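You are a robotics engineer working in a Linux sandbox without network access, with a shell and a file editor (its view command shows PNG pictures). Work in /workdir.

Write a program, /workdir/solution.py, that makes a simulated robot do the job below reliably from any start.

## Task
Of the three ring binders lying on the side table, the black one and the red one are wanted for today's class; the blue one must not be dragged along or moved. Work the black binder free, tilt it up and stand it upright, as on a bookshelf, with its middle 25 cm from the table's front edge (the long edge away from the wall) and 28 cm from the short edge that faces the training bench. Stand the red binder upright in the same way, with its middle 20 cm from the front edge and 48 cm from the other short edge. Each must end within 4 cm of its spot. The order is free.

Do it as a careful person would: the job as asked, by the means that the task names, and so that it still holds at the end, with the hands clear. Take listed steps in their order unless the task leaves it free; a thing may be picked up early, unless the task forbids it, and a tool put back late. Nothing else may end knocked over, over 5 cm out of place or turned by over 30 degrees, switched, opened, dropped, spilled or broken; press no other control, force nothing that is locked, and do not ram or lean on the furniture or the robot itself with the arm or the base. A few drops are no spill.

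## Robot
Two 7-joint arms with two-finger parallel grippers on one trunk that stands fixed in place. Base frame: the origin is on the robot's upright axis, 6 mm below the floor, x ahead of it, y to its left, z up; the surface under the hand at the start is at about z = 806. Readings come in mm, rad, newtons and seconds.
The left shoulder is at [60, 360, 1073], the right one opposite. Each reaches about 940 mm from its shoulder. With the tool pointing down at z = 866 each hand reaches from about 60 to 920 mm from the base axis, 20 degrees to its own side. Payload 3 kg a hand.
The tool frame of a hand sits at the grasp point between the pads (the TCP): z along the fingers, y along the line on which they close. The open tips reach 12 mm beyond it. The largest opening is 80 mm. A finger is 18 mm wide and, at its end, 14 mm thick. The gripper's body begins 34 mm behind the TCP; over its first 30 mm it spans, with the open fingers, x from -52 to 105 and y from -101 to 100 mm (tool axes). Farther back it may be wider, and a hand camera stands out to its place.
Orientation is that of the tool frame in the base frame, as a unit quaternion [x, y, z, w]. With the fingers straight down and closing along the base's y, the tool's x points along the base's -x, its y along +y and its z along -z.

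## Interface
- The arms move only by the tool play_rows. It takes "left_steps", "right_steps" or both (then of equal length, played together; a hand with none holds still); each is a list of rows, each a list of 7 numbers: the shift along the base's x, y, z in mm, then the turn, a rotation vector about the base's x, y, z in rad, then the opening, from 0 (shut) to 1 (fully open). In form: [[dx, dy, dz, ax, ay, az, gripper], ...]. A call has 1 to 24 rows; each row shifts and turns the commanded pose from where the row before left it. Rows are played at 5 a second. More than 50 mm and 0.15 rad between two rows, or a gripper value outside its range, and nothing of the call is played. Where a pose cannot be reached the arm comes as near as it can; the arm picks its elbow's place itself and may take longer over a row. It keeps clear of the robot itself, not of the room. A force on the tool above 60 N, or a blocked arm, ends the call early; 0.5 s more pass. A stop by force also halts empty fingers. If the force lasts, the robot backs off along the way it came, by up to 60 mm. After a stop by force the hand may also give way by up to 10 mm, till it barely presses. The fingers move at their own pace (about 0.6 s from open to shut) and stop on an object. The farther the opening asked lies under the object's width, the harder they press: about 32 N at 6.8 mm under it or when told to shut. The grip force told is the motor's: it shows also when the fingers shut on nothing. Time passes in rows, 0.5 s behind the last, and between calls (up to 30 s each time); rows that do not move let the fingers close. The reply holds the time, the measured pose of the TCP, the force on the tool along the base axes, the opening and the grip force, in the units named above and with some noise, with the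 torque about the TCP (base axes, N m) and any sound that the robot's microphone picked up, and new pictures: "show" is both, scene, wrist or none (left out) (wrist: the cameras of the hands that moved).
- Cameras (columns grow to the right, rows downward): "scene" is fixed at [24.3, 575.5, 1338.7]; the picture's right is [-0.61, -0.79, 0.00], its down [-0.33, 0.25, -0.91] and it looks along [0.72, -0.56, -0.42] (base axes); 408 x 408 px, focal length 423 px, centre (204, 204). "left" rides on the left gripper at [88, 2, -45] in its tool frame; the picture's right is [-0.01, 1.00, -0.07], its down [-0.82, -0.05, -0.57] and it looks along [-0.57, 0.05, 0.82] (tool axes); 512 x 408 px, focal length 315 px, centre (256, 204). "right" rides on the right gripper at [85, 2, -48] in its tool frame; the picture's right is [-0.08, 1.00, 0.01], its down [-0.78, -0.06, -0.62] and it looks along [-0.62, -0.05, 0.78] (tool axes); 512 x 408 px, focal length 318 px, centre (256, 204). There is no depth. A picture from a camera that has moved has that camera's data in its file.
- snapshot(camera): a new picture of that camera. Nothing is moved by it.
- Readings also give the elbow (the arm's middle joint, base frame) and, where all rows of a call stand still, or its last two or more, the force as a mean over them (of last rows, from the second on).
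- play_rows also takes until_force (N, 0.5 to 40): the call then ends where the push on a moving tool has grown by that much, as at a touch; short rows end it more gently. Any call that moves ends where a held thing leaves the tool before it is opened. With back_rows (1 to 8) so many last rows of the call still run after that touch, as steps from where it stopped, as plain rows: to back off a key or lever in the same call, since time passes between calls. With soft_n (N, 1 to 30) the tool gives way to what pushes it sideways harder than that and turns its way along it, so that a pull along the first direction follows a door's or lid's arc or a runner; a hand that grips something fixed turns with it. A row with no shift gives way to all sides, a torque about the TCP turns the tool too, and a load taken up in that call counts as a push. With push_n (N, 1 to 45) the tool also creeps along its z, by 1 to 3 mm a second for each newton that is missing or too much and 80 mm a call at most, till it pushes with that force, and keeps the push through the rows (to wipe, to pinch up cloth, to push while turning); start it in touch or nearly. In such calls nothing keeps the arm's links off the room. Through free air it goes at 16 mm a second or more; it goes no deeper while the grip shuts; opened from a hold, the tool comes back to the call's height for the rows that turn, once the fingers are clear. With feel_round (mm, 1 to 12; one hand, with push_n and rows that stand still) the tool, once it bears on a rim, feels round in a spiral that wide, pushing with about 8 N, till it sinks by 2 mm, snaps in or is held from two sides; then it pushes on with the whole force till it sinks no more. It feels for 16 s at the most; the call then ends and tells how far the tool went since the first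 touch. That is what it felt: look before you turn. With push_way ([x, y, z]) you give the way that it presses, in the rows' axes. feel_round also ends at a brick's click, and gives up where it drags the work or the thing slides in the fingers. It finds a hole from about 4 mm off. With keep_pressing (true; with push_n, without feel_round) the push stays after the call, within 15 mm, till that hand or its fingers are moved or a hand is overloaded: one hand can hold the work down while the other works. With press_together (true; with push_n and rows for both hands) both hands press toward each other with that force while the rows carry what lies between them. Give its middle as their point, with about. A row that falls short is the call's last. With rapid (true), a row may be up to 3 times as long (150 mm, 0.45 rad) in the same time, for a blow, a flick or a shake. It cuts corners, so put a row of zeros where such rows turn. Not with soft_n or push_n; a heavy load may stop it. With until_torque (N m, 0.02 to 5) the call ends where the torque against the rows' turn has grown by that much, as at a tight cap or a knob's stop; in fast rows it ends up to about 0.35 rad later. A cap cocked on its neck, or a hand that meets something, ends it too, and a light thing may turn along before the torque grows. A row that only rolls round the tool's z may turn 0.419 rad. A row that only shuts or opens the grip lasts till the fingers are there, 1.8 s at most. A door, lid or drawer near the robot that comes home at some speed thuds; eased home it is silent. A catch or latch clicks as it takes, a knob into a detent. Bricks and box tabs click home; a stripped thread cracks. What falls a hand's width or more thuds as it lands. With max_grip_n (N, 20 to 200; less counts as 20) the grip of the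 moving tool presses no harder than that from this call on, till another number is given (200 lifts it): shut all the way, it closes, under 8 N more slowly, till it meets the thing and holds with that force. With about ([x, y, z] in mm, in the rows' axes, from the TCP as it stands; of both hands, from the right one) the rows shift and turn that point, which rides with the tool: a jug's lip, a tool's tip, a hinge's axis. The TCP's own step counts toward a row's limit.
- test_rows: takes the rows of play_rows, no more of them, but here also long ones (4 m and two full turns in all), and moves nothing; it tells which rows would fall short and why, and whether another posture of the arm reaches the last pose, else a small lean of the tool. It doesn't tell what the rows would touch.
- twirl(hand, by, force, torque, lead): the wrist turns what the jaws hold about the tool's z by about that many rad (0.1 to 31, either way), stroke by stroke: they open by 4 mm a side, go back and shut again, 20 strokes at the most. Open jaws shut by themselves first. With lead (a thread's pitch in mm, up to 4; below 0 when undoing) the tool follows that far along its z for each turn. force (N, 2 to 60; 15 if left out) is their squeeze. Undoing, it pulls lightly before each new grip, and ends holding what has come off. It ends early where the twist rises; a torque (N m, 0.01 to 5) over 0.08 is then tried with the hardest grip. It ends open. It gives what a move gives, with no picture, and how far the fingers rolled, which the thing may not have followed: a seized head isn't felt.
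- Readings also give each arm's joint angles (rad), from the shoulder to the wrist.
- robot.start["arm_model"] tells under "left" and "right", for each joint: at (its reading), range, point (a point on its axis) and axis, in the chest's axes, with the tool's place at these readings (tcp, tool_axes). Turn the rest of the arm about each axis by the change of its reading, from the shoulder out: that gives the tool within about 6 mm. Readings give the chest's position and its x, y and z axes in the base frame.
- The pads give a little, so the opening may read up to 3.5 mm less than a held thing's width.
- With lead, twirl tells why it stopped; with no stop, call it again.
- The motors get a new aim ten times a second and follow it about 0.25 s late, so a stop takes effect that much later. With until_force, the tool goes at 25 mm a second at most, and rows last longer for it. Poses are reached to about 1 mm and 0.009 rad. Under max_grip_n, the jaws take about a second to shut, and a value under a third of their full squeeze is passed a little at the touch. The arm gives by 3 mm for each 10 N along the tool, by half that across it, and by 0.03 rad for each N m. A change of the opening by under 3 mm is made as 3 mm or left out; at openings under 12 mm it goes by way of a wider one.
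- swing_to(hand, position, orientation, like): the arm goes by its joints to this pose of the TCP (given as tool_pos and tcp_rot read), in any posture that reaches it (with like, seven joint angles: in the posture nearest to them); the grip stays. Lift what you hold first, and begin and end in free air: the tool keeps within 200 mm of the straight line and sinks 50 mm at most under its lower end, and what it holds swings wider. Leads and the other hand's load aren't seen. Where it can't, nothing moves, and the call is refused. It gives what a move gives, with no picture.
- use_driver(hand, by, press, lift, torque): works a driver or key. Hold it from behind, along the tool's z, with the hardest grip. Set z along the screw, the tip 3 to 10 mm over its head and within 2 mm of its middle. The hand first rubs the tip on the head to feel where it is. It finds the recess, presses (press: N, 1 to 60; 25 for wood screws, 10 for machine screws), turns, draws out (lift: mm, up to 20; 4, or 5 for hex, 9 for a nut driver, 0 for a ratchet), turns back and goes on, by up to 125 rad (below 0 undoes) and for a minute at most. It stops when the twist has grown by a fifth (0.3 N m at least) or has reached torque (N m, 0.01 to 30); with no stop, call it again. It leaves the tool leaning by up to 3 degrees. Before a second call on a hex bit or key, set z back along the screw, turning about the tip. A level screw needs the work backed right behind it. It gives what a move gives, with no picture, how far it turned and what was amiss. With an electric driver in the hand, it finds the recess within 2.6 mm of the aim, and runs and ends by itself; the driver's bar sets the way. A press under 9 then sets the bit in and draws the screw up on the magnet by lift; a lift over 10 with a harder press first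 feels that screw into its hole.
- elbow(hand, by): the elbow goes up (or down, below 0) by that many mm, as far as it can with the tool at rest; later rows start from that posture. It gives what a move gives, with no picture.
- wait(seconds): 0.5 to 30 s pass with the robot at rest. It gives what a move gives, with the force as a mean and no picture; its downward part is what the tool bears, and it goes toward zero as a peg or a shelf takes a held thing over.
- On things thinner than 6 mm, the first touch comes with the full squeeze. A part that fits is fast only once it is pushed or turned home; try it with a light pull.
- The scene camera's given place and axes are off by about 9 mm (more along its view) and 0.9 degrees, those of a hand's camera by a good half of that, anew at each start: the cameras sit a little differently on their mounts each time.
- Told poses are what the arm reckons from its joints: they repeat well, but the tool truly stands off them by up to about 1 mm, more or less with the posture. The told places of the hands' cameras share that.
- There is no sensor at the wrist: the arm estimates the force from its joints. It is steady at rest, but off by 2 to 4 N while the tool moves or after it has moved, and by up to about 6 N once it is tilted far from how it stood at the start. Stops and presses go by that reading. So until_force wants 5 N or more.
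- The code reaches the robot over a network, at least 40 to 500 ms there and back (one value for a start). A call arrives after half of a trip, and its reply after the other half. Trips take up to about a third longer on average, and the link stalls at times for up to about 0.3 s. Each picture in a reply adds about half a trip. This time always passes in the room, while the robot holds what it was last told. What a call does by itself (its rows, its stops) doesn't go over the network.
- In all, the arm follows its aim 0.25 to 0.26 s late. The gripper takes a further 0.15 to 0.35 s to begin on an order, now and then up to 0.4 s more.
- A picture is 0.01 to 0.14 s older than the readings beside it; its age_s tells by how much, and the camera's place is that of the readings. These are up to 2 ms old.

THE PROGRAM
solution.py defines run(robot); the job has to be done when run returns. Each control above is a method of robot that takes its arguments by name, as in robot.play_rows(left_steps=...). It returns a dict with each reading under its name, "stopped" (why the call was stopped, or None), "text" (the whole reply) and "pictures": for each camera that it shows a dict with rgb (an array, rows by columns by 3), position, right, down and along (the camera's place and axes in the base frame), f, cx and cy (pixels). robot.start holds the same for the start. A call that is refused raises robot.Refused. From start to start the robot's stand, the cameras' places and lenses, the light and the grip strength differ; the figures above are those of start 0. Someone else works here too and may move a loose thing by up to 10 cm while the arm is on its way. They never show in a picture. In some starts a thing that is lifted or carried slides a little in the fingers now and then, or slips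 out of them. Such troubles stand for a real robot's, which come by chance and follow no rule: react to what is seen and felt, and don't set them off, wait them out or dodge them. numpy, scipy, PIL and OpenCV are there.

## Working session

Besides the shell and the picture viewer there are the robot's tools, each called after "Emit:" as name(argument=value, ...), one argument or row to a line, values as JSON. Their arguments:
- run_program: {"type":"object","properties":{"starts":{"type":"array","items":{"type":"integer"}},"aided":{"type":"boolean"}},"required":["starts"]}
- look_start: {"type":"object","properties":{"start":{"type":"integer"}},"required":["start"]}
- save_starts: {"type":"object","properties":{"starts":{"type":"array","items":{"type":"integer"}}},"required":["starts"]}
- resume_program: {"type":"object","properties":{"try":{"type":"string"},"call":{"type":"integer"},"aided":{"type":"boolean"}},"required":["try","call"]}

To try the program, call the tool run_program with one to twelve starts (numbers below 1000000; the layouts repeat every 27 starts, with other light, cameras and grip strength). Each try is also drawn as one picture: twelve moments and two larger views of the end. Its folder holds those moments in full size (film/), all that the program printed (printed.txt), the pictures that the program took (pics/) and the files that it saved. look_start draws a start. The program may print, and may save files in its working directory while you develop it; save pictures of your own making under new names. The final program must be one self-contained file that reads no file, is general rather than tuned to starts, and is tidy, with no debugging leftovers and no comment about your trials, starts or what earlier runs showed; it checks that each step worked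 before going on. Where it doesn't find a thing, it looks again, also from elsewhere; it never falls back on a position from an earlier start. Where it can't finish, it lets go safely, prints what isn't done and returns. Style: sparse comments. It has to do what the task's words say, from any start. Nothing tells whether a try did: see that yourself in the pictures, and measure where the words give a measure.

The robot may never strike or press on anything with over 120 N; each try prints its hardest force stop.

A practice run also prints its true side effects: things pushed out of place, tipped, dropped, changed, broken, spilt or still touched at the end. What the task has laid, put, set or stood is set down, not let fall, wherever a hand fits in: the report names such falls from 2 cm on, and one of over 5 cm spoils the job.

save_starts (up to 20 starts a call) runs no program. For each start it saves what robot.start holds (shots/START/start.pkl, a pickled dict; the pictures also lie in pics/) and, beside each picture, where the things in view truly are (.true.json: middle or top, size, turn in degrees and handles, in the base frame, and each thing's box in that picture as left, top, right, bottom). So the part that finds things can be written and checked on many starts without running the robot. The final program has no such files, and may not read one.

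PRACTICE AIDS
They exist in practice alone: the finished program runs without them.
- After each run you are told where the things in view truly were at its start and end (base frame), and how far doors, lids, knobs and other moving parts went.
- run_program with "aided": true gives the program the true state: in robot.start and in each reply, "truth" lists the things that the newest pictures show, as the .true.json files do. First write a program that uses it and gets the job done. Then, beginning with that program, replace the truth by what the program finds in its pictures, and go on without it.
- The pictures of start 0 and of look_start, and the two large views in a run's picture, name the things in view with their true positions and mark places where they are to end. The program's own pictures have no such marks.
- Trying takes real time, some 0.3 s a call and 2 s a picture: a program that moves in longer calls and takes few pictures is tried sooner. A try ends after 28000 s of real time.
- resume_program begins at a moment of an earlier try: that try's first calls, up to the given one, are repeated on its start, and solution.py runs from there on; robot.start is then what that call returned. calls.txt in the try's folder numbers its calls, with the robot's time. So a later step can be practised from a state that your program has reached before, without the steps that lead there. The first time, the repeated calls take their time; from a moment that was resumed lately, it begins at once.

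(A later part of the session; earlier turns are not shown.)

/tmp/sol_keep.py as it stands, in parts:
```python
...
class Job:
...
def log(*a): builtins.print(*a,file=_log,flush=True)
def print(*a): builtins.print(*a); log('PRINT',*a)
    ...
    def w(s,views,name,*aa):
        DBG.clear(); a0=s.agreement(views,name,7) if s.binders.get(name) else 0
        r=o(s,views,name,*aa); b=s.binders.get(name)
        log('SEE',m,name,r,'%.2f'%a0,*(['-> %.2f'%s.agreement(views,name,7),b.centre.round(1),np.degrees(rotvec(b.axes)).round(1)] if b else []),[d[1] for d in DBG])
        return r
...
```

```bash
cd /workdir/dev; python3 ev.py 026 | cut -c1-70; python3 - <<'E'
import glob,re,json
for d in sorted(glob.glob('../runs/02[1-6]_start*')):
    try: t=open(d+'/log.txt').read()
    except: continue
    o=[d[8:]]
    for h in 'rl':
        g=re.search(r' %s stand/take/grip .*? w (\S+) (\S+)'%h,t); w=re.search(r' %s stand \[.*?\] f (\[.*?\])'%h,t)
        if g and w: o.append('%s grip %4.0f wt %4.1f ratio %.2f'%(h,float(g[2]),-json.loads(w[1])[2],-json.loads(w[1])[2]/float(g[2])))
    o.append('B'*len(re.findall('black binder (did not|slipped)',t))+'R'*len(re.findall('red binder (did not|slipped)',t)))
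    if o[-1] or d[8:11]=='026': print(*o)
E
```

```text
173 18( -2,-18)  5(  5,  0) touch 2.1,-0.2 ag 0.66 hm 0.88 pulls 1
174 13(-13, -4)  6( -2, -6) touch 1.5,-0.2 ag 0.55 hm 0.71 pulls 1 Loo
175 13( -9, -9)  6( -4, -4) touch -0.3,-2.8 ag 0.59 hm 0.60 pulls 1 Lo
176  7( -7, -0)  5( -5,  1) touch 1.0,0.1 ag 0.66 hm 0.86 pulls 1
177 19(-10,-15)  9( -7, -6) touch 2.8,2.3 ag 0.72 hm 0.73 pulls 1
178 13( -2,-13) 12(-10, -6) touch -0.7,-1.0 ag 0.58 hm 0.85 pulls 1
179 23( -3,-23) 11( -5, -9) touch -3.5,-3.9 ag 0.75 hm 0.90 pulls 1
180 10(-10,  1)  5( -3, -3) touch 0.1,-0.1 ag 0.68 hm 0.79 pulls 1
181 15( -7,-13)  7( -3, -6) touch 2.4,1.2 ag 0.69 hm 0.86 pulls 1
182  7( -4, -6)  1( -0, -1) touch 0.3,-1.5 ag 0.69 hm 0.72 pulls 1
183 13(-10, -9) 10(-10, -3) touch 2.0,0.5 ag 0.68 hm 0.78 pulls 1
184  7( -7, -0)  5( -4, -1) touch 2.2,1.2 ag 0.64 hm 0.76 pulls 1 Look
021_start155 r grip   60 wt  8.6 ratio 0.14 l grip   60 wt  8.3 ratio 0.14 R
021_start160 r grip   22 wt  7.3 ratio 0.33 l grip   22 wt  9.6 ratio 0.43 BBBB
021_start161 r grip   67 wt  8.5 ratio 0.13 l grip   67 wt  7.4 ratio 0.11 RRR
024_start163 r grip   21 wt  8.4 ratio 0.40 l grip   21 wt -1.9 ratio -0.09 RR
024_start171 r grip   53 wt  3.2 ratio 0.06 l grip   53 wt  0.4 ratio 0.01 R
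025_start29 r grip   23 wt  9.7 ratio 0.42 l grip   22 wt  8.5 ratio 0.38 R
025_start32 r grip   20 wt  7.1 ratio 0.35 l grip   20 wt  7.2 ratio 0.36 RRR
025_start33 r grip   46 wt  7.7 ratio 0.17 l grip   46 wt 11.5 ratio 0.25 RR
025_start34 r grip   52 wt  7.3 ratio 0.14 l grip   52 wt 11.4 ratio 0.22 RR
026_start173 r grip   38 wt 13.4 ratio 0.35 l grip   39 wt 12.2 ratio 0.31 
026_start174 r grip   35 wt 15.6 ratio 0.44 l grip   35 wt 14.6 ratio 0.41 RR
026_start175 r grip   64 wt 11.9 ratio 0.19 l grip   64 wt -0.2 ratio -0.00 RR
026_start176 r grip   59 wt 25.4 ratio 0.43 l grip   58 wt 24.4 ratio 0.42 
026_start177 r grip   31 wt 11.6 ratio 0.37 l grip   31 wt 16.3 ratio 0.52 
026_start178 r grip   46 wt  8.4 ratio 0.18 l grip   46 wt  8.6 ratio 0.19 
026_start179 r grip   42 wt 15.5 ratio 0.37 l grip   42 wt 18.4 ratio 0.44 
026_start180 r grip   31 wt  6.0 ratio 0.19 l grip   31 wt  9.9 ratio 0.32 
026_start181 r grip   43 wt 12.1 ratio 0.28 l grip   43 wt 15.1 ratio 0.35 
026_start182 r grip   62 wt 17.4 ratio 0.28 l grip   62 wt 17.2 ratio 0.28 
026_start183 r grip   54 wt 24.1 ratio 0.45 l grip   54 wt 19.6 ratio 0.36 
026_start184 r grip   67 wt  9.0 ratio 0.13 l grip   67 wt -7.1 ratio -0.11 RRRR
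```

```bash
cd /workdir/dev; grep -E " l stand/(carry|feel|take/grip)| l stand \[|PRINT" ../runs/026_start184/log.txt | cut -c1-150; grep -E " l stand/(carry|feel|take/grip|grip)| l stand \[|PRINT|!" ../runs/026_start175/log.txt | sed 's/ q \[[^]]*\]//' | cut -c1-170
```

```text
   149.0 l stand/take/grip [507.7, 143.1, 836.9] f [1.3, -0.2, 1.1] w 70.8 67.1 q [ 0.55  0.51  0.09  2.64 -2.67  1.6   1.5 ] 
   154.9 l stand [699.5, 156.4, 1136.2] f [2.8, 0.4, 7.1] w 71.1 67.3 q [ 0.39  0.34 -0.13  1.45  0.12  1.32 -1.4 ] 
   155.7 l stand/carry [699.6, 156.4, 1136.2] f [2.3, 1.1, 6.9] w 71.1 67.1 q [ 0.39  0.35 -0.13  1.45  0.12  1.33 -1.4 ] 
PRINT Looking again: the red binder did not get all the way: its weight has gone from the hand.
   179.7 l stand/take/grip [715.0, 140.1, 1108.2] f [0.2, 0.5, 1.4] w 70.6 66.7 q [ 0.17  0.44  0.17  1.37  0.01  1.33 -1.35] 
   180.8 l stand [714.9, 141.6, 1133.6] f [-1.6, 0.5, 4.8] w 70.4 64.1 q [ 0.16  0.45  0.18  1.3   0.02  1.4  -1.35] 
   182.1 l stand/carry [714.7, 141.4, 1133.5] f [-1.7, -0.6, 3.7] w 70.4 66.5 q [ 0.16  0.44  0.18  1.31  0.02  1.39 -1.34] 
PRINT Looking again: the red binder did not get all the way: its weight has gone from the hand.
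   208.8 l stand/take/grip [716.9, 140.5, 1108.7] f [-1.2, 0.6, 1.0] w 70.6 67.2 q [ 0.17  0.45  0.17  1.35  0.01  1.34 -1.34] 
   210.0 l stand [717.2, 140.7, 1130.0] f [0.7, 0.7, -7.3] w 70.6 67.0 q [ 0.17  0.45  0.17  1.3   0.01  1.39 -1.34] 
   211.5 l stand/carry [727.9, 193.5, 1133.0] f [0.3, 0.0, -1.8] w 71.1 66.9 q [ 0.18  0.39  0.07  1.39  0.04  1.3  -0.77] 
   212.9 l stand/carry [723.0, 166.6, 1133.0] f [1.3, 2.2, 2.4] w 70.8 67.1 q [ 0.21  0.4   0.08  1.38  0.03  1.3  -0.73] 
PRINT Looking again: the red binder did not get all the way: its weight has gone from the hand.
   239.2 l stand/take/grip [730.2, 159.0, 1108.0] f [0.1, 0.9, 1.2] w 70.6 66.9 q [ 0.18  0.43  0.12  1.39  0.02  1.26 -0.76] 
   240.4 l stand [729.1, 160.5, 1129.6] f [0.9, 1.6, -6.5] w 70.6 67.0 q [ 0.18  0.43  0.12  1.34  0.02  1.32 -0.76] 
   242.1 l stand/carry [738.2, 206.7, 1135.2] f [1.1, 0.5, 3.9] w 70.4 63.8 q [ 0.17  0.4   0.05  1.37  0.02  1.29 -0.43] 
   243.3 l stand/carry [734.1, 185.9, 1135.4] f [0.4, 3.3, 7.8] w 70.4 67.2 q [ 0.2   0.4   0.06  1.38 -0.    1.28 -0.39] 
PRINT Looking again: the red binder did not get all the way: its weight has gone from the hand.
   269.3 l stand/take/grip [732.7, 188.1, 1107.4] f [0.7, -0.2, 1.6] w 70.8 67.1 q [ 0.14  0.4   0.12  1.46 -0.01  1.21 -0.43] 
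   270.3 l stand [732.9, 188.9, 1130.2] f [0.4, 0.0, -4.4] w 70.8 67.3 q [ 0.14  0.4   0.12  1.39 -0.01  1.28 -0.43] 
   271.9 l stand/carry [740.9, 229.4, 1131.2] f [0.7, 1.2, -5.8] w 70.8 67.4 q [ 0.13  0.39  0.07  1.41  0.    1.26 -0.23] 
   273.4 l stand/carry [748.0, 271.2, 1130.1] f [1.4, 1.1, -6.7] w 70.8 67.1 q [ 0.11  0.39  0.02  1.41  0.    1.26 -0.05] 
   275.0 l stand/carry [755.8, 310.9, 1130.2] f [2.1, 0.0, -6.5] w 70.6 65.1 q [ 0.08  0.4  -0.01  1.39  0.    1.26  0.  ] 
   276.6 l stand/carry [764.9, 352.0, 1128.8] f [0.6, -0.2, -6.4] w 70.6 64.8 q [ 0.03  0.43 -0.03  1.35  0.02  1.27 -0.07] 
   278.1 l stand/carry [770.9, 385.6, 1130.9] f [0.2, 1.4, -6.4] w 70.6 65.0 q [-0.01  0.46 -0.04  1.3   0.03  1.3  -0.12] 
   279.1 l stand/carry [771.1, 384.6, 1130.3] f [1.3, 0.5, -7.2] w 70.6 65.2 q [-0.01  0.46 -0.04  1.3   0.03  1.3  -0.12] 
   281.8 l stand/feel [771.6, 384.9, 1111.1] f [0.5, 0.6, -3.3] w 70.6 65.4 q [-0.01  0.46 -0.04  1.35  0.03  1.24 -0.12] stopped in row 11 (left hand
PRINT The black binder stands on its spot.
PRINT The red binder stands on its spot.
   153.1 l stand/take/grip [498.9, 67.4, 845.8] f [-0.9, -0.2, -1.5] w 72.1 63.9 
   160.2 l stand [688.2, 72.0, 1141.9] f [-2.9, 0.8, 0.2] w 22.8 0.9 stopped in row 24 (left hand): the held thing left the tool; the commanded pose is now the measured o
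   161.3 l stand/grip [688.1, 71.7, 1145.3] f [-2.7, 0.5, 5.3] w 0.0 43.5 
PRINT Looking again: the red binder slipped out.
   189.8 l stand/take/grip [692.7, 65.5, 1108.7] f [-3.4, 2.1, 1.1] w 72.1 64.6 
   191.4 l stand [693.9, 65.4, 1125.7] f [-1.3, 2.3, -14.9] w 72.1 63.9 
   193.3 l stand/carry [709.0, 115.7, 1133.2] f [-0.9, 2.0, -12.9] w 72.1 63.8 
   195.9 l stand/carry [723.6, 163.6, 1129.1] f [0.3, -0.2, -13.3] w 72.1 63.4 
   198.4 l stand/carry [738.2, 214.4, 1129.7] f [-1.2, -0.6, -12.6] w 72.1 63.5 
   200.6 l stand/carry [754.0, 259.4, 1135.1] f [-3.5, -1.1, 0.5] w 71.4 63.5 
   201.9 l stand/carry [749.0, 240.0, 1134.5] f [6.0, 2.9, 3.3] w 71.4 63.0 
   203.1 l stand/grip [749.1, 239.9, 1134.4] f [6.0, 2.8, 3.3] w 71.4 63.5 
PRINT Looking again: the red binder did not get all the way: its weight has gone from the hand.
   233.3 l stand/take/grip [741.5, 240.0, 1107.8] f [-0.6, 0.7, 1.1] w 72.4 64.5 
   235.9 l stand [742.1, 240.4, 1129.0] f [0.0, 2.0, -11.0] w 72.4 64.0 
   237.6 l stand/carry [752.3, 264.0, 1129.3] f [-0.3, 1.4, -13.5] w 72.4 64.5 
   239.3 l stand/carry [764.6, 290.1, 1128.6] f [-0.8, 0.0, -12.5] w 72.4 63.7 
   240.9 l stand/carry [769.6, 299.0, 1129.3] f [-1.0, -0.4, -13.9] w 72.4 64.0 
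   243.9 l stand/feel [769.5, 299.6, 1107.7] f [-3.3, 2.1, -10.2] w 72.4 63.8 stopped in row 12 (left hand): the force on the tool changed by as much as was asked; the co
PRINT The black binder stands on its spot.
PRINT The red binder stands on its spot.
```

Emit:
run_program(
  starts=[185,186,187,188,189,190,191,192,193,194,195,196],
)

```text
start 185: the program ran to its end; ended at 212 s after 114 calls; force stops 0; side effects: none; picture: runs/027_start185/film.png
truly, at the start (base frame, mm): ring binder middle [667.0, -3.0, 909.0], turned 93.0 degrees; side table top top [939.0, 183.0, 799.0], turned -178.0 degrees; ring binder middle [660.0, 180.0, 832.0], turned 92.0 degrees; ring binder middle [672.0, -107.0, 832.0], turned 92.0 degrees
truly, at the end (base frame, mm): ring binder middle [834.0, -301.0, 958.0], turned -87.0 degrees; side table top top [939.0, 183.0, 799.0], turned -178.0 degrees; ring binder middle [743.0, 424.0, 958.0], turned -88.0 degrees; ring binder middle [672.0, -107.0, 832.0], turned 93.0 degrees
Looking again: the red binder slipped out.
Looking again: the red binder did not get all the way: its weight has gone from the hand.
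The black binder stands on its spot.
The red binder stands on its spot.

start 186: the program ran to its end; ended at 201 s after 99 calls; force stops 0; side effects: none; picture: runs/027_start186/film.png
truly, at the start (base frame, mm): ring binder middle [656.0, 20.0, 919.0], turned 86.0 degrees; side table top top [946.0, 98.0, 806.0], turned 176.0 degrees; ring binder middle [672.0, 127.0, 840.0], turned 86.0 degrees; ring binder middle [689.0, -174.0, 840.0], turned 86.0 degrees
truly, at the end (base frame, mm): ring binder middle [789.0, -385.0, 971.0], turned -94.0 degrees; side table top top [946.0, 98.0, 806.0], turned 176.0 degrees; ring binder middle [788.0, 374.0, 971.0], turned -93.0 degrees; ring binder middle [688.0, -173.0, 840.0], turned 87.0 degrees
The black binder stands on its spot.
The red binder stands on its spot.

start 187: the program ran to its end; ended at 165 s after 95 calls; force stops 0; side effects: none; picture: runs/027_start187/film.png
truly, at the start (base frame, mm): ring binder middle [667.0, 7.0, 906.0], turned 93.0 degrees; side table top top [935.0, 200.0, 797.0], turned -177.0 degrees; ring binder middle [656.0, 192.0, 830.0], turned 93.0 degrees; ring binder middle [673.0, -96.0, 830.0], turned 93.0 degrees
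truly, at the end (base frame, mm): ring binder middle [838.0, -287.0, 956.0], turned -86.0 degrees; side table top top [935.0, 200.0, 797.0], turned -177.0 degrees; ring binder middle [742.0, 456.0, 956.0], turned -86.0 degrees; ring binder middle [673.0, -96.0, 830.0], turned 93.0 degrees
The black binder stands on its spot.
The red binder stands on its spot.

start 188: the program ran to its end; ended at 172 s after 97 calls; force stops 0; side effects: none; picture: runs/027_start188/film.png
truly, at the start (base frame, mm): ring binder middle [658.0, -68.0, 902.0], turned 85.0 degrees; side table top top [951.0, 86.0, 793.0], turned 175.0 degrees; ring binder middle [674.0, 120.0, 825.0], turned 85.0 degrees; ring binder middle [650.0, -170.0, 825.0], turned 85.0 degrees
truly, at the end (base frame, mm): ring binder middle [785.0, -383.0, 951.0], turned -95.0 degrees; side table top top [951.0, 86.0, 793.0], turned 175.0 degrees; ring binder middle [795.0, 363.0, 951.0], turned -95.0 degrees; ring binder middle [650.0, -170.0, 825.0], turned 85.0 degrees
The black binder stands on its spot.
The red binder stands on its spot.

start 189: the program ran to its end; ended at 181 s after 102 calls; force stops 0; side effects: none; picture: runs/027_start189/film.png
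truly, at the start (base frame, mm): ring binder middle [636.0, 62.0, 911.0], turned 94.0 degrees; ring binder middle [636.0, 112.0, 837.0], turned 94.0 degrees; ring binder middle [687.0, -159.0, 837.0], turned 94.0 degrees
truly, at the end (base frame, mm): ring binder middle [818.0, -359.0, 965.0], turned -86.0 degrees; side table top top [910.0, 129.0, 806.0], turned -176.0 degrees; ring binder middle [717.0, 373.0, 965.0], turned -87.0 degrees; ring binder middle [687.0, -159.0, 837.0], turned 94.0 degrees
The black binder stands on its spot.
The red binder stands on its spot.

start 190: the program ran to its end; ended at 188 s after 101 calls; force stops 0; side effects: none; picture: runs/027_start190/film.png
truly, at the start (base frame, mm): ring binder middle [694.0, 70.0, 906.0], turned 89.0 degrees; ring binder middle [669.0, 122.0, 834.0], turned 89.0 degrees; ring binder middle [690.0, -160.0, 834.0], turned 89.0 degrees
truly, at the end (base frame, mm): ring binder middle [810.0, -361.0, 968.0], turned -92.0 degrees; side table top top [944.0, 108.0, 803.0], turned 179.0 degrees; ring binder middle [775.0, 368.0, 968.0], turned -92.0 degrees; ring binder middle [690.0, -160.0, 834.0], turned 89.0 degrees
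The black binder stands on its spot.
The red binder stands on its spot.

start 191: the program ran to its end; ended at 187 s after 96 calls; force stops 0; side effects: none; picture: runs/027_start191/film.png
truly, at the start (base frame, mm): ring binder middle [673.0, 77.0, 910.0], turned 93.0 degrees; side table top top [942.0, 186.0, 803.0], turned -177.0 degrees; ring binder middle [667.0, 185.0, 835.0], turned 93.0 degrees; ring binder middle [681.0, -106.0, 835.0], turned 93.0 degrees
truly, at the end (base frame, mm): ring binder middle [839.0, -296.0, 958.0], turned -88.0 degrees; side table top top [942.0, 186.0, 803.0], turned -177.0 degrees; ring binder middle [756.0, 446.0, 958.0], turned -87.0 degrees; ring binder middle [681.0, -106.0, 835.0], turned 93.0 degrees
The black binder stands on its spot.
The red binder stands on its spot.

start 192: the program ran to its end; ended at 208 s after 106 calls; force stops 0; side effects: none; picture: runs/027_start192/film.png
truly, at the start (base frame, mm): ring binder middle [629.0, 114.0, 900.0], turned 95.0 degrees; side table top top [905.0, 230.0, 794.0], turned -176.0 degrees; ring binder middle [630.0, 223.0, 826.0], turned 94.0 degrees; ring binder middle [676.0, -58.0, 826.0], turned 94.0 degrees
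truly, at the end (base frame, mm): ring binder middle [812.0, -251.0, 959.0], turned -86.0 degrees; side table top top [905.0, 230.0, 794.0], turned -176.0 degrees; ring binder middle [708.0, 484.0, 959.0], turned -87.0 degrees; ring binder middle [676.0, -58.0, 826.0], turned 94.0 degrees
The black binder stands on its spot.
The red binder stands on its spot.

start 193: the program ran to its end; ended at 174 s after 97 calls; force stops 0; side effects: none; picture: runs/027_start193/film.png
truly, at the start (base frame, mm): ring binder middle [659.0, -130.0, 908.0], turned 85.0 degrees; side table top top [952.0, 19.0, 798.0], turned 175.0 degrees; ring binder middle [675.0, 56.0, 831.0], turned 85.0 degrees; ring binder middle [649.0, -233.0, 831.0], turned 85.0 degrees
truly, at the end (base frame, mm): ring binder middle [784.0, -446.0, 957.0], turned -95.0 degrees; side table top top [952.0, 19.0, 798.0], turned 175.0 degrees; ring binder middle [798.0, 292.0, 957.0], turned -96.0 degrees; ring binder middle [648.0, -233.0, 831.0], turned 85.0 degrees
The black binder stands on its spot.
The red binder stands on its spot.

start 194: the program ran to its end; ended at 205 s after 95 calls; force stops 0; side effects: none; picture: runs/027_start194/film.png
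truly, at the start (base frame, mm): ring binder middle [691.0, -18.0, 902.0], turned 88.0 degrees; side table top top [979.0, 77.0, 793.0], turned 178.0 degrees; ring binder middle [704.0, 97.0, 825.0], turned 88.0 degrees; ring binder middle [722.0, -185.0, 825.0], turned 88.0 degrees
truly, at the end (base frame, mm): ring binder middle [841.0, -391.0, 958.0], turned -91.0 degrees; side table top top [979.0, 77.0, 793.0], turned 178.0 degrees; ring binder middle [811.0, 348.0, 958.0], turned -92.0 degrees; ring binder middle [722.0, -185.0, 826.0], turned 88.0 degrees
The black binder stands on its spot.
The red binder stands on its spot.

start 195: the program ran to its end; ended at 193 s after 98 calls; force stops 0; side effects: none; picture: runs/027_start195/film.png
truly, at the start (base frame, mm): ring binder middle [668.0, 186.0, 907.0], turned 96.0 degrees; ring binder middle [628.0, 227.0, 834.0], turned 96.0 degrees; ring binder middle [663.0, -82.0, 834.0], turned 96.0 degrees
truly, at the end (base frame, mm): ring binder middle [827.0, -258.0, 955.0], turned -84.0 degrees; side table top top [899.0, 246.0, 803.0], turned -174.0 degrees; ring binder middle [693.0, 492.0, 955.0], turned -84.0 degrees; ring binder middle [663.0, -82.0, 834.0], turned 96.0 degrees
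The black binder stands on its spot.
The red binder stands on its spot.

start 196: the program ran to its end; ended at 193 s after 96 calls; force stops 0; side effects: none; picture: runs/027_start196/film.png
truly, at the start (base frame, mm): ring binder middle [657.0, 9.0, 904.0], turned 97.0 degrees; side table top top [913.0, 218.0, 795.0], turned -173.0 degrees; ring binder middle [635.0, 195.0, 828.0], turned 97.0 degrees; ring binder middle [668.0, -91.0, 828.0], turned 96.0 degrees
truly, at the end (base frame, mm): ring binder middle [845.0, -281.0, 954.0], turned -84.0 degrees; side table top top [913.0, 218.0, 795.0], turned -173.0 degrees; ring binder middle [710.0, 449.0, 954.0], turned -84.0 degrees; ring binder middle [667.0, -91.0, 828.0], turned 97.0 degrees
The black binder stands on its spot.
The red binder stands on its spot.
```

Emit:
run_program(
  starts=[197,198,199,200,201,202,203,204,205,206,207,208],
)

```text
start 197: the program ran to its end; ended at 191 s after 100 calls; force stops 0; side effects: none; picture: runs/028_start197/film.png
truly, at the start (base frame, mm): ring binder middle [669.0, 91.0, 894.0], turned 90.0 degrees; side table top top [951.0, 140.0, 791.0], turned -180.0 degrees; ring binder middle [675.0, 142.0, 822.0], turned 90.0 degrees; ring binder middle [716.0, -148.0, 822.0], turned 90.0 degrees
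truly, at the end (base frame, mm): ring binder middle [827.0, -341.0, 953.0], turned -90.0 degrees; side table top top [951.0, 140.0, 791.0], turned -180.0 degrees; ring binder middle [773.0, 409.0, 953.0], turned -90.0 degrees; ring binder middle [716.0, -148.0, 822.0], turned 90.0 degrees
The black binder stands on its spot.
The red binder stands on its spot.

start 198: the program ran to its end; ended at 200 s after 101 calls; force stops 0; side effects: none; picture: runs/028_start198/film.png
truly, at the start (base frame, mm): ring binder middle [646.0, 14.0, 914.0], turned 83.0 degrees; side table top top [932.0, 33.0, 802.0], turned 174.0 degrees; ring binder middle [656.0, 66.0, 836.0], turned 84.0 degrees; ring binder middle [665.0, -227.0, 836.0], turned 84.0 degrees
truly, at the end (base frame, mm): ring binder middle [751.0, -432.0, 964.0], turned -96.0 degrees; side table top top [932.0, 33.0, 802.0], turned 174.0 degrees; ring binder middle [784.0, 317.0, 964.0], turned -96.0 degrees; ring binder middle [665.0, -227.0, 836.0], turned 84.0 degrees
The black binder stands on its spot.
The red binder stands on its spot.

start 199: the program ran to its end; ended at 337 s after 166 calls; force stops 0; side effects: none; picture: runs/028_start199/film.png
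truly, at the start (base frame, mm): ring binder middle [684.0, 29.0, 898.0], turned 85.0 degrees; side table top top [971.0, 49.0, 795.0], turned 175.0 degrees; ring binder middle [697.0, 82.0, 826.0], turned 85.0 degrees; ring binder middle [706.0, -216.0, 826.0], turned 85.0 degrees
truly, at the end (base frame, mm): ring binder middle [800.0, -420.0, 959.0], turned -95.0 degrees; side table top top [971.0, 49.0, 795.0], turned 175.0 degrees; ring binder middle [819.0, 332.0, 959.0], turned -96.0 degrees; ring binder middle [706.0, -216.0, 826.0], turned 85.0 degrees
Looking again: the red binder slipped out.
Looking again: the red binder did not get all the way: its weight has gone from the hand.
Looking again: the red binder slipped out.
The black binder stands on its spot.
The red binder stands on its spot.

start 200: the program ran to its end; ended at 266 s after 137 calls; force stops 0; side effects: none; picture: runs/028_start200/film.png
truly, at the start (base frame, mm): ring binder middle [628.0, -25.0, 905.0], turned 93.0 degrees; side table top top [900.0, 172.0, 796.0], turned -177.0 degrees; ring binder middle [621.0, 167.0, 828.0], turned 93.0 degrees; ring binder middle [636.0, -123.0, 828.0], turned 93.0 degrees
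truly, at the end (base frame, mm): ring binder middle [798.0, -316.0, 954.0], turned -87.0 degrees; side table top top [900.0, 172.0, 796.0], turned -177.0 degrees; ring binder middle [714.0, 431.0, 954.0], turned -88.0 degrees; ring binder middle [636.0, -123.0, 828.0], turned 93.0 degrees
The black binder stands on its spot.
The red binder stands on its spot.

start 201: the program ran to its end; ended at 165 s after 95 calls; force stops 0; side effects: none; picture: runs/028_start201/film.png
truly, at the start (base frame, mm): ring binder middle [651.0, -23.0, 912.0], turned 91.0 degrees; side table top top [922.0, 163.0, 802.0], turned -178.0 degrees; ring binder middle [643.0, 163.0, 835.0], turned 92.0 degrees; ring binder middle [653.0, -125.0, 835.0], turned 92.0 degrees
truly, at the end (base frame, mm): ring binder middle [811.0, -320.0, 961.0], turned -89.0 degrees; side table top top [922.0, 163.0, 802.0], turned -178.0 degrees; ring binder middle [739.0, 422.0, 961.0], turned -88.0 degrees; ring binder middle [653.0, -125.0, 835.0], turned 92.0 degrees
The black binder stands on its spot.
The red binder stands on its spot.

start 202: the program ran to its end; ended at 176 s after 95 calls; force stops 0; side effects: none; picture: runs/028_start202/film.png
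truly, at the start (base frame, mm): ring binder middle [618.0, -129.0, 919.0], turned 84.0 degrees; side table top top [914.0, 14.0, 809.0], turned 174.0 degrees; ring binder middle [638.0, 57.0, 842.0], turned 84.0 degrees; ring binder middle [607.0, -232.0, 842.0], turned 84.0 degrees
truly, at the end (base frame, mm): ring binder middle [741.0, -447.0, 968.0], turned -96.0 degrees; side table top top [914.0, 14.0, 809.0], turned 174.0 degrees; ring binder middle [768.0, 297.0, 968.0], turned -96.0 degrees; ring binder middle [607.0, -232.0, 842.0], turned 84.0 degrees
The black binder stands on its spot.
The red binder stands on its spot.

start 203: the program ran to its end; ended at 167 s after 95 calls; force stops 0; side effects: none; picture: runs/028_start203/film.png
truly, at the start (base frame, mm): ring binder middle [637.0, 25.0, 914.0], turned 86.0 degrees; side table top top [928.0, 104.0, 807.0], turned 176.0 degrees; ring binder middle [654.0, 135.0, 839.0], turned 86.0 degrees; ring binder middle [659.0, -149.0, 839.0], turned 86.0 degrees
truly, at the end (base frame, mm): ring binder middle [768.0, -357.0, 972.0], turned -94.0 degrees; side table top top [928.0, 104.0, 807.0], turned 176.0 degrees; ring binder middle [767.0, 383.0, 972.0], turned -94.0 degrees; ring binder middle [659.0, -149.0, 839.0], turned 86.0 degrees
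The black binder stands on its spot.
The red binder stands on its spot.

start 204: the program ran to its end; ended at 165 s after 95 calls; force stops 0; side effects: none; picture: runs/028_start204/film.png
truly, at the start (base frame, mm): ring binder middle [646.0, -9.0, 919.0], turned 93.0 degrees; side table top top [916.0, 178.0, 810.0], turned -177.0 degrees; ring binder middle [637.0, 176.0, 843.0], turned 93.0 degrees; ring binder middle [651.0, -114.0, 843.0], turned 93.0 degrees
truly, at the end (base frame, mm): ring binder middle [810.0, -307.0, 969.0], turned -88.0 degrees; side table top top [916.0, 178.0, 810.0], turned -177.0 degrees; ring binder middle [729.0, 438.0, 969.0], turned -88.0 degrees; ring binder middle [649.0, -114.0, 843.0], turned 93.0 degrees
The black binder stands on its spot.
The red binder stands on its spot.

start 205: the program ran to its end; ended at 173 s after 97 calls; force stops 0; side effects: none; picture: runs/028_start205/film.png
truly, at the start (base frame, mm): ring binder middle [667.0, 81.0, 904.0], turned 86.0 degrees; side table top top [951.0, 111.0, 800.0], turned 176.0 degrees; ring binder middle [676.0, 132.0, 832.0], turned 86.0 degrees; ring binder middle [697.0, -161.0, 832.0], turned 86.0 degrees
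truly, at the end (base frame, mm): ring binder middle [795.0, -360.0, 961.0], turned -94.0 degrees; side table top top [951.0, 111.0, 800.0], turned 176.0 degrees; ring binder middle [791.0, 387.0, 961.0], turned -94.0 degrees; ring binder middle [697.0, -161.0, 832.0], turned 86.0 degrees
The black binder stands on its spot.
The red binder stands on its spot.

start 206: the program ran to its end; ended at 171 s after 98 calls; force stops 0; side effects: none; picture: runs/028_start206/film.png
truly, at the start (base frame, mm): ring binder middle [658.0, -37.0, 907.0], turned 84.0 degrees; side table top top [951.0, 32.0, 793.0], turned 174.0 degrees; ring binder middle [678.0, 70.0, 827.0], turned 84.0 degrees; ring binder middle [684.0, -231.0, 827.0], turned 84.0 degrees
truly, at the end (base frame, mm): ring binder middle [777.0, -442.0, 958.0], turned -96.0 degrees; side table top top [951.0, 32.0, 793.0], turned 174.0 degrees; ring binder middle [801.0, 313.0, 958.0], turned -96.0 degrees; ring binder middle [684.0, -231.0, 827.0], turned 84.0 degrees
The black binder stands on its spot.
The red binder stands on its spot.

start 207: the program ran to its end; ended at 244 s after 122 calls; force stops 0; side effects: none; picture: runs/028_start207/film.png
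truly, at the start (base frame, mm): ring binder middle [673.0, 5.0, 903.0], turned 83.0 degrees; side table top top [958.0, 19.0, 791.0], turned 174.0 degrees; ring binder middle [683.0, 54.0, 825.0], turned 83.0 degrees; ring binder middle [682.0, -222.0, 825.0], turned 84.0 degrees
truly, at the end (base frame, mm): ring binder middle [781.0, -433.0, 953.0], turned -97.0 degrees; side table top top [958.0, 19.0, 791.0], turned 174.0 degrees; ring binder middle [809.0, 306.0, 953.0], turned -98.0 degrees; ring binder middle [682.0, -222.0, 825.0], turned 84.0 degrees
Looking again: the black binder slipped out.
The black binder stands on its spot.
The red binder stands on its spot.

start 208: the program ran to its end; ended at 207 s after 121 calls; force stops 0; side effects: none; picture: runs/028_start208/film.png
truly, at the start (base frame, mm): ring binder middle [629.0, -18.0, 909.0], turned 92.0 degrees; side table top top [901.0, 168.0, 800.0], turned -178.0 degrees; ring binder middle [622.0, 168.0, 833.0], turned 92.0 degrees; ring binder middle [634.0, -122.0, 833.0], turned 92.0 degrees
truly, at the end (base frame, mm): ring binder middle [796.0, -316.0, 959.0], turned -88.0 degrees; side table top top [901.0, 168.0, 800.0], turned -178.0 degrees; ring binder middle [717.0, 428.0, 959.0], turned -87.0 degrees; ring binder middle [634.0, -122.0, 833.0], turned 92.0 degrees
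Looking again: the red binder did not get all the way: its weight has gone from the hand.
The black binder stands on its spot.
The red binder stands on its spot.
```

```bash
cd /workdir/dev; python3 ev.py 027 028 | cut -c1-90
```

```text
185 11( -1,-11) 30(-16,-25) touch 2.3,-0.3 ag 0.49 hm 0.44 pulls 1 Looking again: the red 
186 21( -3,-20) 10( -6, -8) touch -2.5,-2.8 ag 0.65 hm 0.72 pulls 1
187 11( -1,-11)  8( -6, -6) touch 5.1,4.4 ag 0.74 hm 0.77 pulls 1
188 14( -3,-14) 14( -7,-11) touch 1.2,0.8 ag 0.71 hm 0.79 pulls 1
189 15(-10,-12) 13( -3,-13) touch 1.2,1.5 ag 0.60 hm 0.85 pulls 1
190  3( -2, -1) 15( -1,-15) touch -0.6,-1.4 ag 0.67 hm 0.78 pulls 1
191  8( -5, -6)  1(  1,  0) touch 1.3,2.0 ag 0.79 hm 0.83 pulls 1
192  8( -6, -5)  6( -5, -3) touch 2.2,1.8 ag 0.69 hm 0.90 pulls 1
193  9( -8, -4) 13( -7,-11) touch 1.6,-1.1 ag 0.77 hm 0.87 pulls 1
194  1(  1,  0)  9( -8, -5) touch -5.6,-4.7 ag 0.65 hm 0.80 pulls 1
195 24( -4,-24)  9( -8, -5) touch 5.0,5.3 ag 0.76 hm 0.61 pulls 1
196 19( -8,-17) 15( -3,-15) touch 4.3,3.3 ag 0.72 hm 0.77 pulls 1
197 12( -5,-11)  8( -8, -1) touch 0.2,-0.9 ag 0.65 hm 0.73 pulls 1
198 15(-13, -8)  8( -8, -3) touch 0.2,0.3 ag 0.73 hm 0.84 pulls 1
199 12( -8, -9)  5( -5, -1) touch -1.3,-2.0 ag 0.63 hm 0.79 pulls 1 Looking again: the red
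200 15( -7,-14)  5(  1, -5) touch 6.2,5.3 ag 0.73 hm 0.63 pulls 1
201 11( -7, -8)  6( -4, -4) touch 1.4,-0.1 ag 0.58 hm 0.86 pulls 1
202  6( -3, -5)  6( -5, -4) touch -2.3,-3.7 ag 0.70 hm 0.79 pulls 1
203  7( -7, -0) 12(-11, -5) touch 1.7,1.6 ag 0.74 hm 0.87 pulls 1
204 14( -9,-11)  3( -2, -2) touch 5.1,2.9 ag 0.65 hm 0.85 pulls 1
205 11( -3,-11) 12( -8, -9) touch 1.7,1.9 ag 0.63 hm 0.84 pulls 1
206 18( -5,-18) 13(-11, -7) touch -0.6,-0.9 ag 0.77 hm 0.78 pulls 1
207  8( -8,  3)  8( -8,  1) touch -2.2,-3.3 ag 0.67 hm 0.69 pulls 1 Looking again: the bla
208 10(  0,-10)  4( -0, -4) touch 1.8,-0.4 ag 0.62 hm 0.67 pulls 1 Looking again: the red 
```

```bash
cd /workdir/dev; f() { sed 's/ q \[[^]]*\]//' | cut -c1-160; }; grep -E " l stand/(carry|feel|take/grip|grip|release)| l stand \[|PRINT|!|SEE.*red|END" ../runs/027_start185/log.txt | tail -38 | f; echo; grep -E " [rl] stand/(feel|take/grip|grip)|PRINT|!|SEE (track|locate) (black|red) True|END" ../runs/028_start200/log.txt | tail -22 | f
```

```text
SEE has_moved red False 0.92 -> 0.92 [658.1 179.6 834.6] [2.1 0.1 2.4] []
SEE has_moved red False 0.90 -> 0.90 [658.1 179.6 834.6] [2.1 0.1 2.4] []
   148.3 l stand/take/grip [521.3, 173.7, 835.8] f [-4.5, 0.3, -3.3] w 72.2 54.3 
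SEE has_moved red False 0.86 -> 0.86 [658.1 179.6 834.6] [2.1 0.1 2.4] []
   154.8 l stand [705.5, 204.8, 1131.5] f [-0.4, -0.6, -1.4] w 5.2 0.0 stopped in row 24 (left hand): the held thing left the tool; the commanded pose is now th
   155.9 l stand/grip [705.1, 205.2, 1131.4] f [-1.2, 0.9, -0.6] w 0.0 41.9 
   157.8 l stand/release/grip [705.1, 205.2, 1131.5] f [-1.2, 0.9, -0.7] w 80.0 0.1 
   159.9 l stand/release [701.0, 210.9, 1200.9] f [-1.5, 0.1, -2.1] w 80.0 0.1 
   161.6 l stand/release/grip [700.8, 211.1, 1201.0] f [-2.1, -0.5, -1.0] w 0.0 36.1 
   163.5 l stand/release/grip [700.8, 211.1, 1201.0] f [-2.1, -0.4, -1.0] w 79.6 0.1 
PRINT Looking again: the red binder slipped out.
SEE track red False 0.20 -> 0.20 [702.7 204.7 994.2] [-1.9 90.   1.9] []
SEE locate red True 0.20 -> 0.53 [721.9 193.2 960.1] [-0.6 91.   0.7] []
SEE locate red True 0.44 -> 0.56 [715.9 233.4 959.2] [ 6.5 89.9 -6.5] []
SEE has_moved red False 0.44 -> 0.44 [721.9 193.2 960.1] [-0.6 91.   0.7] []
SEE locate red True 0.45 -> 0.52 [716.1 234.1 959.2] [ 6.5 89.9 -6.5] []
SEE has_moved red False 0.45 -> 0.45 [721.9 193.2 960.1] [-0.6 91.   0.7] []
   184.1 l stand/take/grip [726.6, 193.4, 1096.3] f [-2.8, 0.4, -1.6] w 72.0 55.2 
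SEE locate red True 0.44 -> 0.49 [716.4 231.9 959.2] [ 6.6 90.  -6.6] []
SEE has_moved red False 0.44 -> 0.44 [721.9 193.2 960.1] [-0.6 91.   0.7] []
   186.4 l stand [727.4, 192.8, 1117.2] f [-2.7, 1.1, -13.6] w 72.0 54.8 
   188.3 l stand/carry [732.6, 247.9, 1122.3] f [-1.3, 0.1, -14.1] w 72.0 55.0 
   190.0 l stand/carry [735.1, 300.2, 1119.5] f [-0.1, 0.7, -14.4] w 72.0 54.9 
   191.7 l stand/carry [741.6, 351.7, 1119.0] f [-0.8, 0.6, -14.0] w 72.0 54.8 
   193.4 l stand/carry [747.1, 403.8, 1118.6] f [-1.7, 1.0, -14.4] w 72.0 55.2 
   195.8 l stand/carry [752.3, 444.5, 1124.6] f [1.2, -0.8, -1.1] w 71.6 55.1 
   197.1 l stand/carry [749.1, 427.9, 1123.8] f [-0.8, 3.6, 2.9] w 71.6 55.1 
   198.2 l stand/grip [748.9, 426.7, 1123.8] f [-2.7, 3.3, 5.4] w 71.6 54.9 
   199.1 l stand/release/settle [749.0, 426.7, 1123.8] f [-2.8, 2.0, 1.3] w 71.6 54.9 
   201.7 l stand/release/grip [749.1, 426.9, 1124.3] f [-1.3, 1.1, -1.0] w 80.0 0.0 
   203.8 l stand/release [743.4, 423.1, 1186.7] f [-0.8, 1.2, -0.7] w 80.0 0.0 
   205.5 l stand/release/grip [743.2, 422.6, 1187.7] f [-1.3, 0.6, -0.6] w 0.0 35.9 
   207.2 l stand/release/grip [743.2, 422.6, 1187.7] f [-1.4, 0.4, -0.6] w 79.8 0.2 
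PRINT Looking again: the red binder did not get all the way: its weight has gone from the hand.
SEE track red True 0.76 -> 0.76 [744.8 422.3 961.7] [-71.4  68.7  70.7] []
END [833.3, -291.0, 835.3, -301.3] [752.6, 442.6, 744.8, 422.3]
PRINT The black binder stands on its spot.
PRINT The red binder stands on its spot.

SEE locate black True 0.00 -> 0.73 [627.3 -29.2 901.2] [4.4 0.6 3.4] []
SEE locate red True 0.00 -> 0.85 [620.2 167.8 821.5] [2.2 0.1 2.9] []
SEE locate black True 0.35 -> 0.88 [577.7 -29.4 900.9] [4.9 0.3 3.4] []
SEE track red True 0.90 -> 0.88 [618.2 167.8 824. ] [2.3 0.1 2.9] []
SEE locate black True 0.69 -> 0.87 [577.4 -30.  900.1] [4.9 0.2 3.6] []
SEE locate black True 0.66 -> 0.84 [577.4 -30.1 900.3] [5.  0.2 3.6] []
   91.9 r stand/take/grip [440.8, -39.1, 907.4] f [-2.7, -2.0, -4.4] w 72.2 38.0 
SEE locate black True 0.63 -> 0.83 [580.4 -31.  899.8] [4.8 1.3 2.9] []
   115.6 r stand/feel [798.9, -312.6, 1098.8] f [1.2, -0.3, -19.6] w 72.6 38.2 stopped in row 9 (right hand): the force on the tool changed by as much as was as
SEE track black True 0.36 -> 0.78 [ 802.8 -325.6  951.9] [-70.3  68.4  70.6] []
SEE track red True 0.86 -> 0.89 [618.1 166.7 825.8] [2.2 0.1 2.9] []
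   159.1 r stand/take/grip [803.5, -322.7, 1088.7] f [-1.5, 1.7, 0.5] w 72.2 37.8 
   171.6 r stand/feel [798.4, -312.2, 1089.3] f [2.4, -1.7, -16.7] w 72.2 37.9 stopped in row 12 (right hand): the force on the tool changed by as much as was a
SEE track black True 0.77 -> 0.77 [ 798.1 -316.6  952.4] [-71.1  67.9  71.4] []
SEE track red True 0.89 -> 0.89 [618.2 166.8 825.8] [2.2 0.1 2.9] []
   224.3 l stand/take/grip [482.0, 159.5, 833.2] f [-3.2, -0.8, -4.3] w 72.2 38.1 
   244.6 l stand/feel [711.3, 432.5, 1097.2] f [-0.3, -0.4, -13.7] w 72.2 38.4 stopped in row 9 (left hand): the force on the tool changed by as much as was ask
SEE track black True 0.78 -> 0.78 [ 798.2 -316.6  952.6] [-71.1  67.9  71.4] []
SEE track red True 0.75 -> 0.80 [717.7 429.2 950.7] [-71.6  68.1  71.3] []
END [797.7, -303.1, 798.2, -316.6] [710.9, 429.7, 717.7, 429.2]
PRINT The black binder stands on its spot.
PRINT The red binder stands on its spot.
```

```bash
cd /workdir/dev; cat sh.py; cat off.py; grep -n "LOOK" ../runs/027_start185/log.txt | tail -9
```

```text
from off import *
def world_of(rec):
    W=World(); m,s,t,b=rec['world']; W.mounts.update(m); W.size=s; W.table=Table(**t); W.binders={n:Binder(**x) for n,x in b.items()}; return W
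# sh.py run:looks:worldlook ...
if __name__=='__main__':
    ims=[]
    for a in sys.argv[1:]:
        r,ls,w=a.split(':'); L=pickle.load(open(f'/workdir/runs/{r}/looks.pkl','rb')); W=world_of(L[int(w)])
        draw(sum([views_of(L[int(i)],W) for i in ls.split(',')],[]),W,cols=3); ims.append(np.array(Image.open('/tmp/z.png')))
    Image.fromarray(np.vstack(ims)).save('/tmp/z.png')
import pickle,sys,time,glob
DBG=[]
from PIL import Image
for f in ('p0_head.py','p1_arm.py','p2_see.py'): exec(compile(open('/workdir/dev/'+f).read(),f,'exec'))
np.set_printoptions(precision=1,suppress=True,linewidth=200)
ST=pickle.load(open('/workdir/shots/0/start.pkl','rb'))
class FL: pass
def views_of(rec,W,cams=None):
    l=FL(); l.readings=dict(ST); l.readings.update(rec['readings'])
    sp=np.vstack([Arm(l,h).spheres() for h in SIDE])
    return [View(c,p,W.mounts,sp) for c,p in rec['pics'].items() if cams is None or c in cams]
def draw(views,W,fn='/tmp/z.png',cols=3,cls=False,sc=1):
    ims=[]
    for v in views:
        im=np.clip(v.rgb*190,0,255).astype(np.uint8).copy()
        if cls: im=(np.dstack([v.colour['red'],v.colour['black'],v.colour['blue']])*200).astype(np.uint8).copy()
        im[~v.free]=im[~v.free]//2+np.array([60,0,60],np.uint8)
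        for n,b in W.binders.items():
            p=v.project(b.corners)[0]; fr=facing(b.corners,v.eye)
            for a,c,f1,f2 in EDGES:
                if fr[f1] or fr[f2]: cv2.line(im,tuple(np.rint(p[a]).astype(int).tolist()),tuple(np.rint(p[c]).astype(int).tolist()),(0,255,0) if 3 not in(f1,f2) else (0,255,255),1)
            for m in binder_marks(v,n,b,W.others(n),5)[0]:
                for q in m[2]: cv2.circle(im,tuple(np.rint(q).astype(int).tolist()),1,(255,255,0),-1)
        if W.table:
            P=np.vstack([np.linspace([0,0],[0,1],200),np.linspace([0,0],[400,0],50),np.linspace([0,1],[400,1],50)])
            for q in v.project(W.table.at(P))[0]: cv2.circle(im,tuple(np.rint(q).astype(int).tolist()),0,(255,0,255),-1)
        o=np.zeros((408,512,3),np.uint8); o[:,:im.shape[1]]=im; ims.append(o)
    while len(ims)%cols: ims.append(ims[0]*0)
    im=Image.fromarray(np.vstack([np.hstack(ims[i:i+cols]) for i in range(0,len(ims),cols)]))
    im.resize((int(im.width*sc),int(im.height*sc)),Image.LANCZOS).save(fn)
def tb(rec): return dict(zip(COLOURS,[x for x in rec['truth'] if 'binder' in x['name']]))
def true_binders(rec):
    out={}
    T=tb(rec)
    for n,k in T.items():
        Tt,Wd,H=k['size']
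        if k.get('tilt',0)>60:
            a=np.arcsin(min(1,(k['foot_top_z'][1]-k['foot_top_z'][0]-Tt)/Wd))
            out[n]=Binder(np.array(k['centre'],float),rot(Z*np.radians(k['yaw']-90))@rot(X*a),np.array([H,Wd,Tt]))
        else: out[n]=Binder(np.array(k['centre'],float),upright(rot(Z*np.radians(k['yaw']-90))[:,0]),np.array([H,Wd,Tt]))
    return out
def true_table(L):
    for r in L:
        for x in r['truth']:
            if 'table top' in x['name']:
                yaw=wrap(np.radians(x['yaw']-180)); R=rot(Z*yaw); c=np.array(x['top'])
                return Table(c[2],yaw,c@R[:,0]-375,c@R[:,1]-750,c@R[:,1]+750)
def pmap(f,args):
    import multiprocessing as mp
    with mp.Pool(2) as p:
        for r in p.imap(f,args):
            if r: print(r,flush=True)
def D(a):
    import os
    return a if os.path.isdir(a) else sorted(glob.glob(f'/workdir/runs/*_start{a}'))[-1]
77:LOOK 13 stand/approach/confirm ('scene', 'right') 141.2 []
81:LOOK 14 stand/take/confirm ('scene', 'right') 148.3 []
92:LOOK 15 look_over ('scene',) 167.4 []
93:LOOK 16 look_over/look_from ('left', 'right') 167.4 []
99:LOOK 17 stand/approach/confirm ('scene', 'right') 172.7 []
103:LOOK 18 stand/approach/confirm ('scene', 'right') 175.8 []
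108:LOOK 19 stand/take/confirm ('scene', 'right') 184.1 []
127:LOOK 20 look_over ('scene',) 210.6 []
128:LOOK 21 look_over/look_from ('left', 'right') 210.6 []
```

```bash
cd /workdir/dev; python3 sh.py 027_start185:15,16:17 027_start185:17:17
```

```text
(no output)
```

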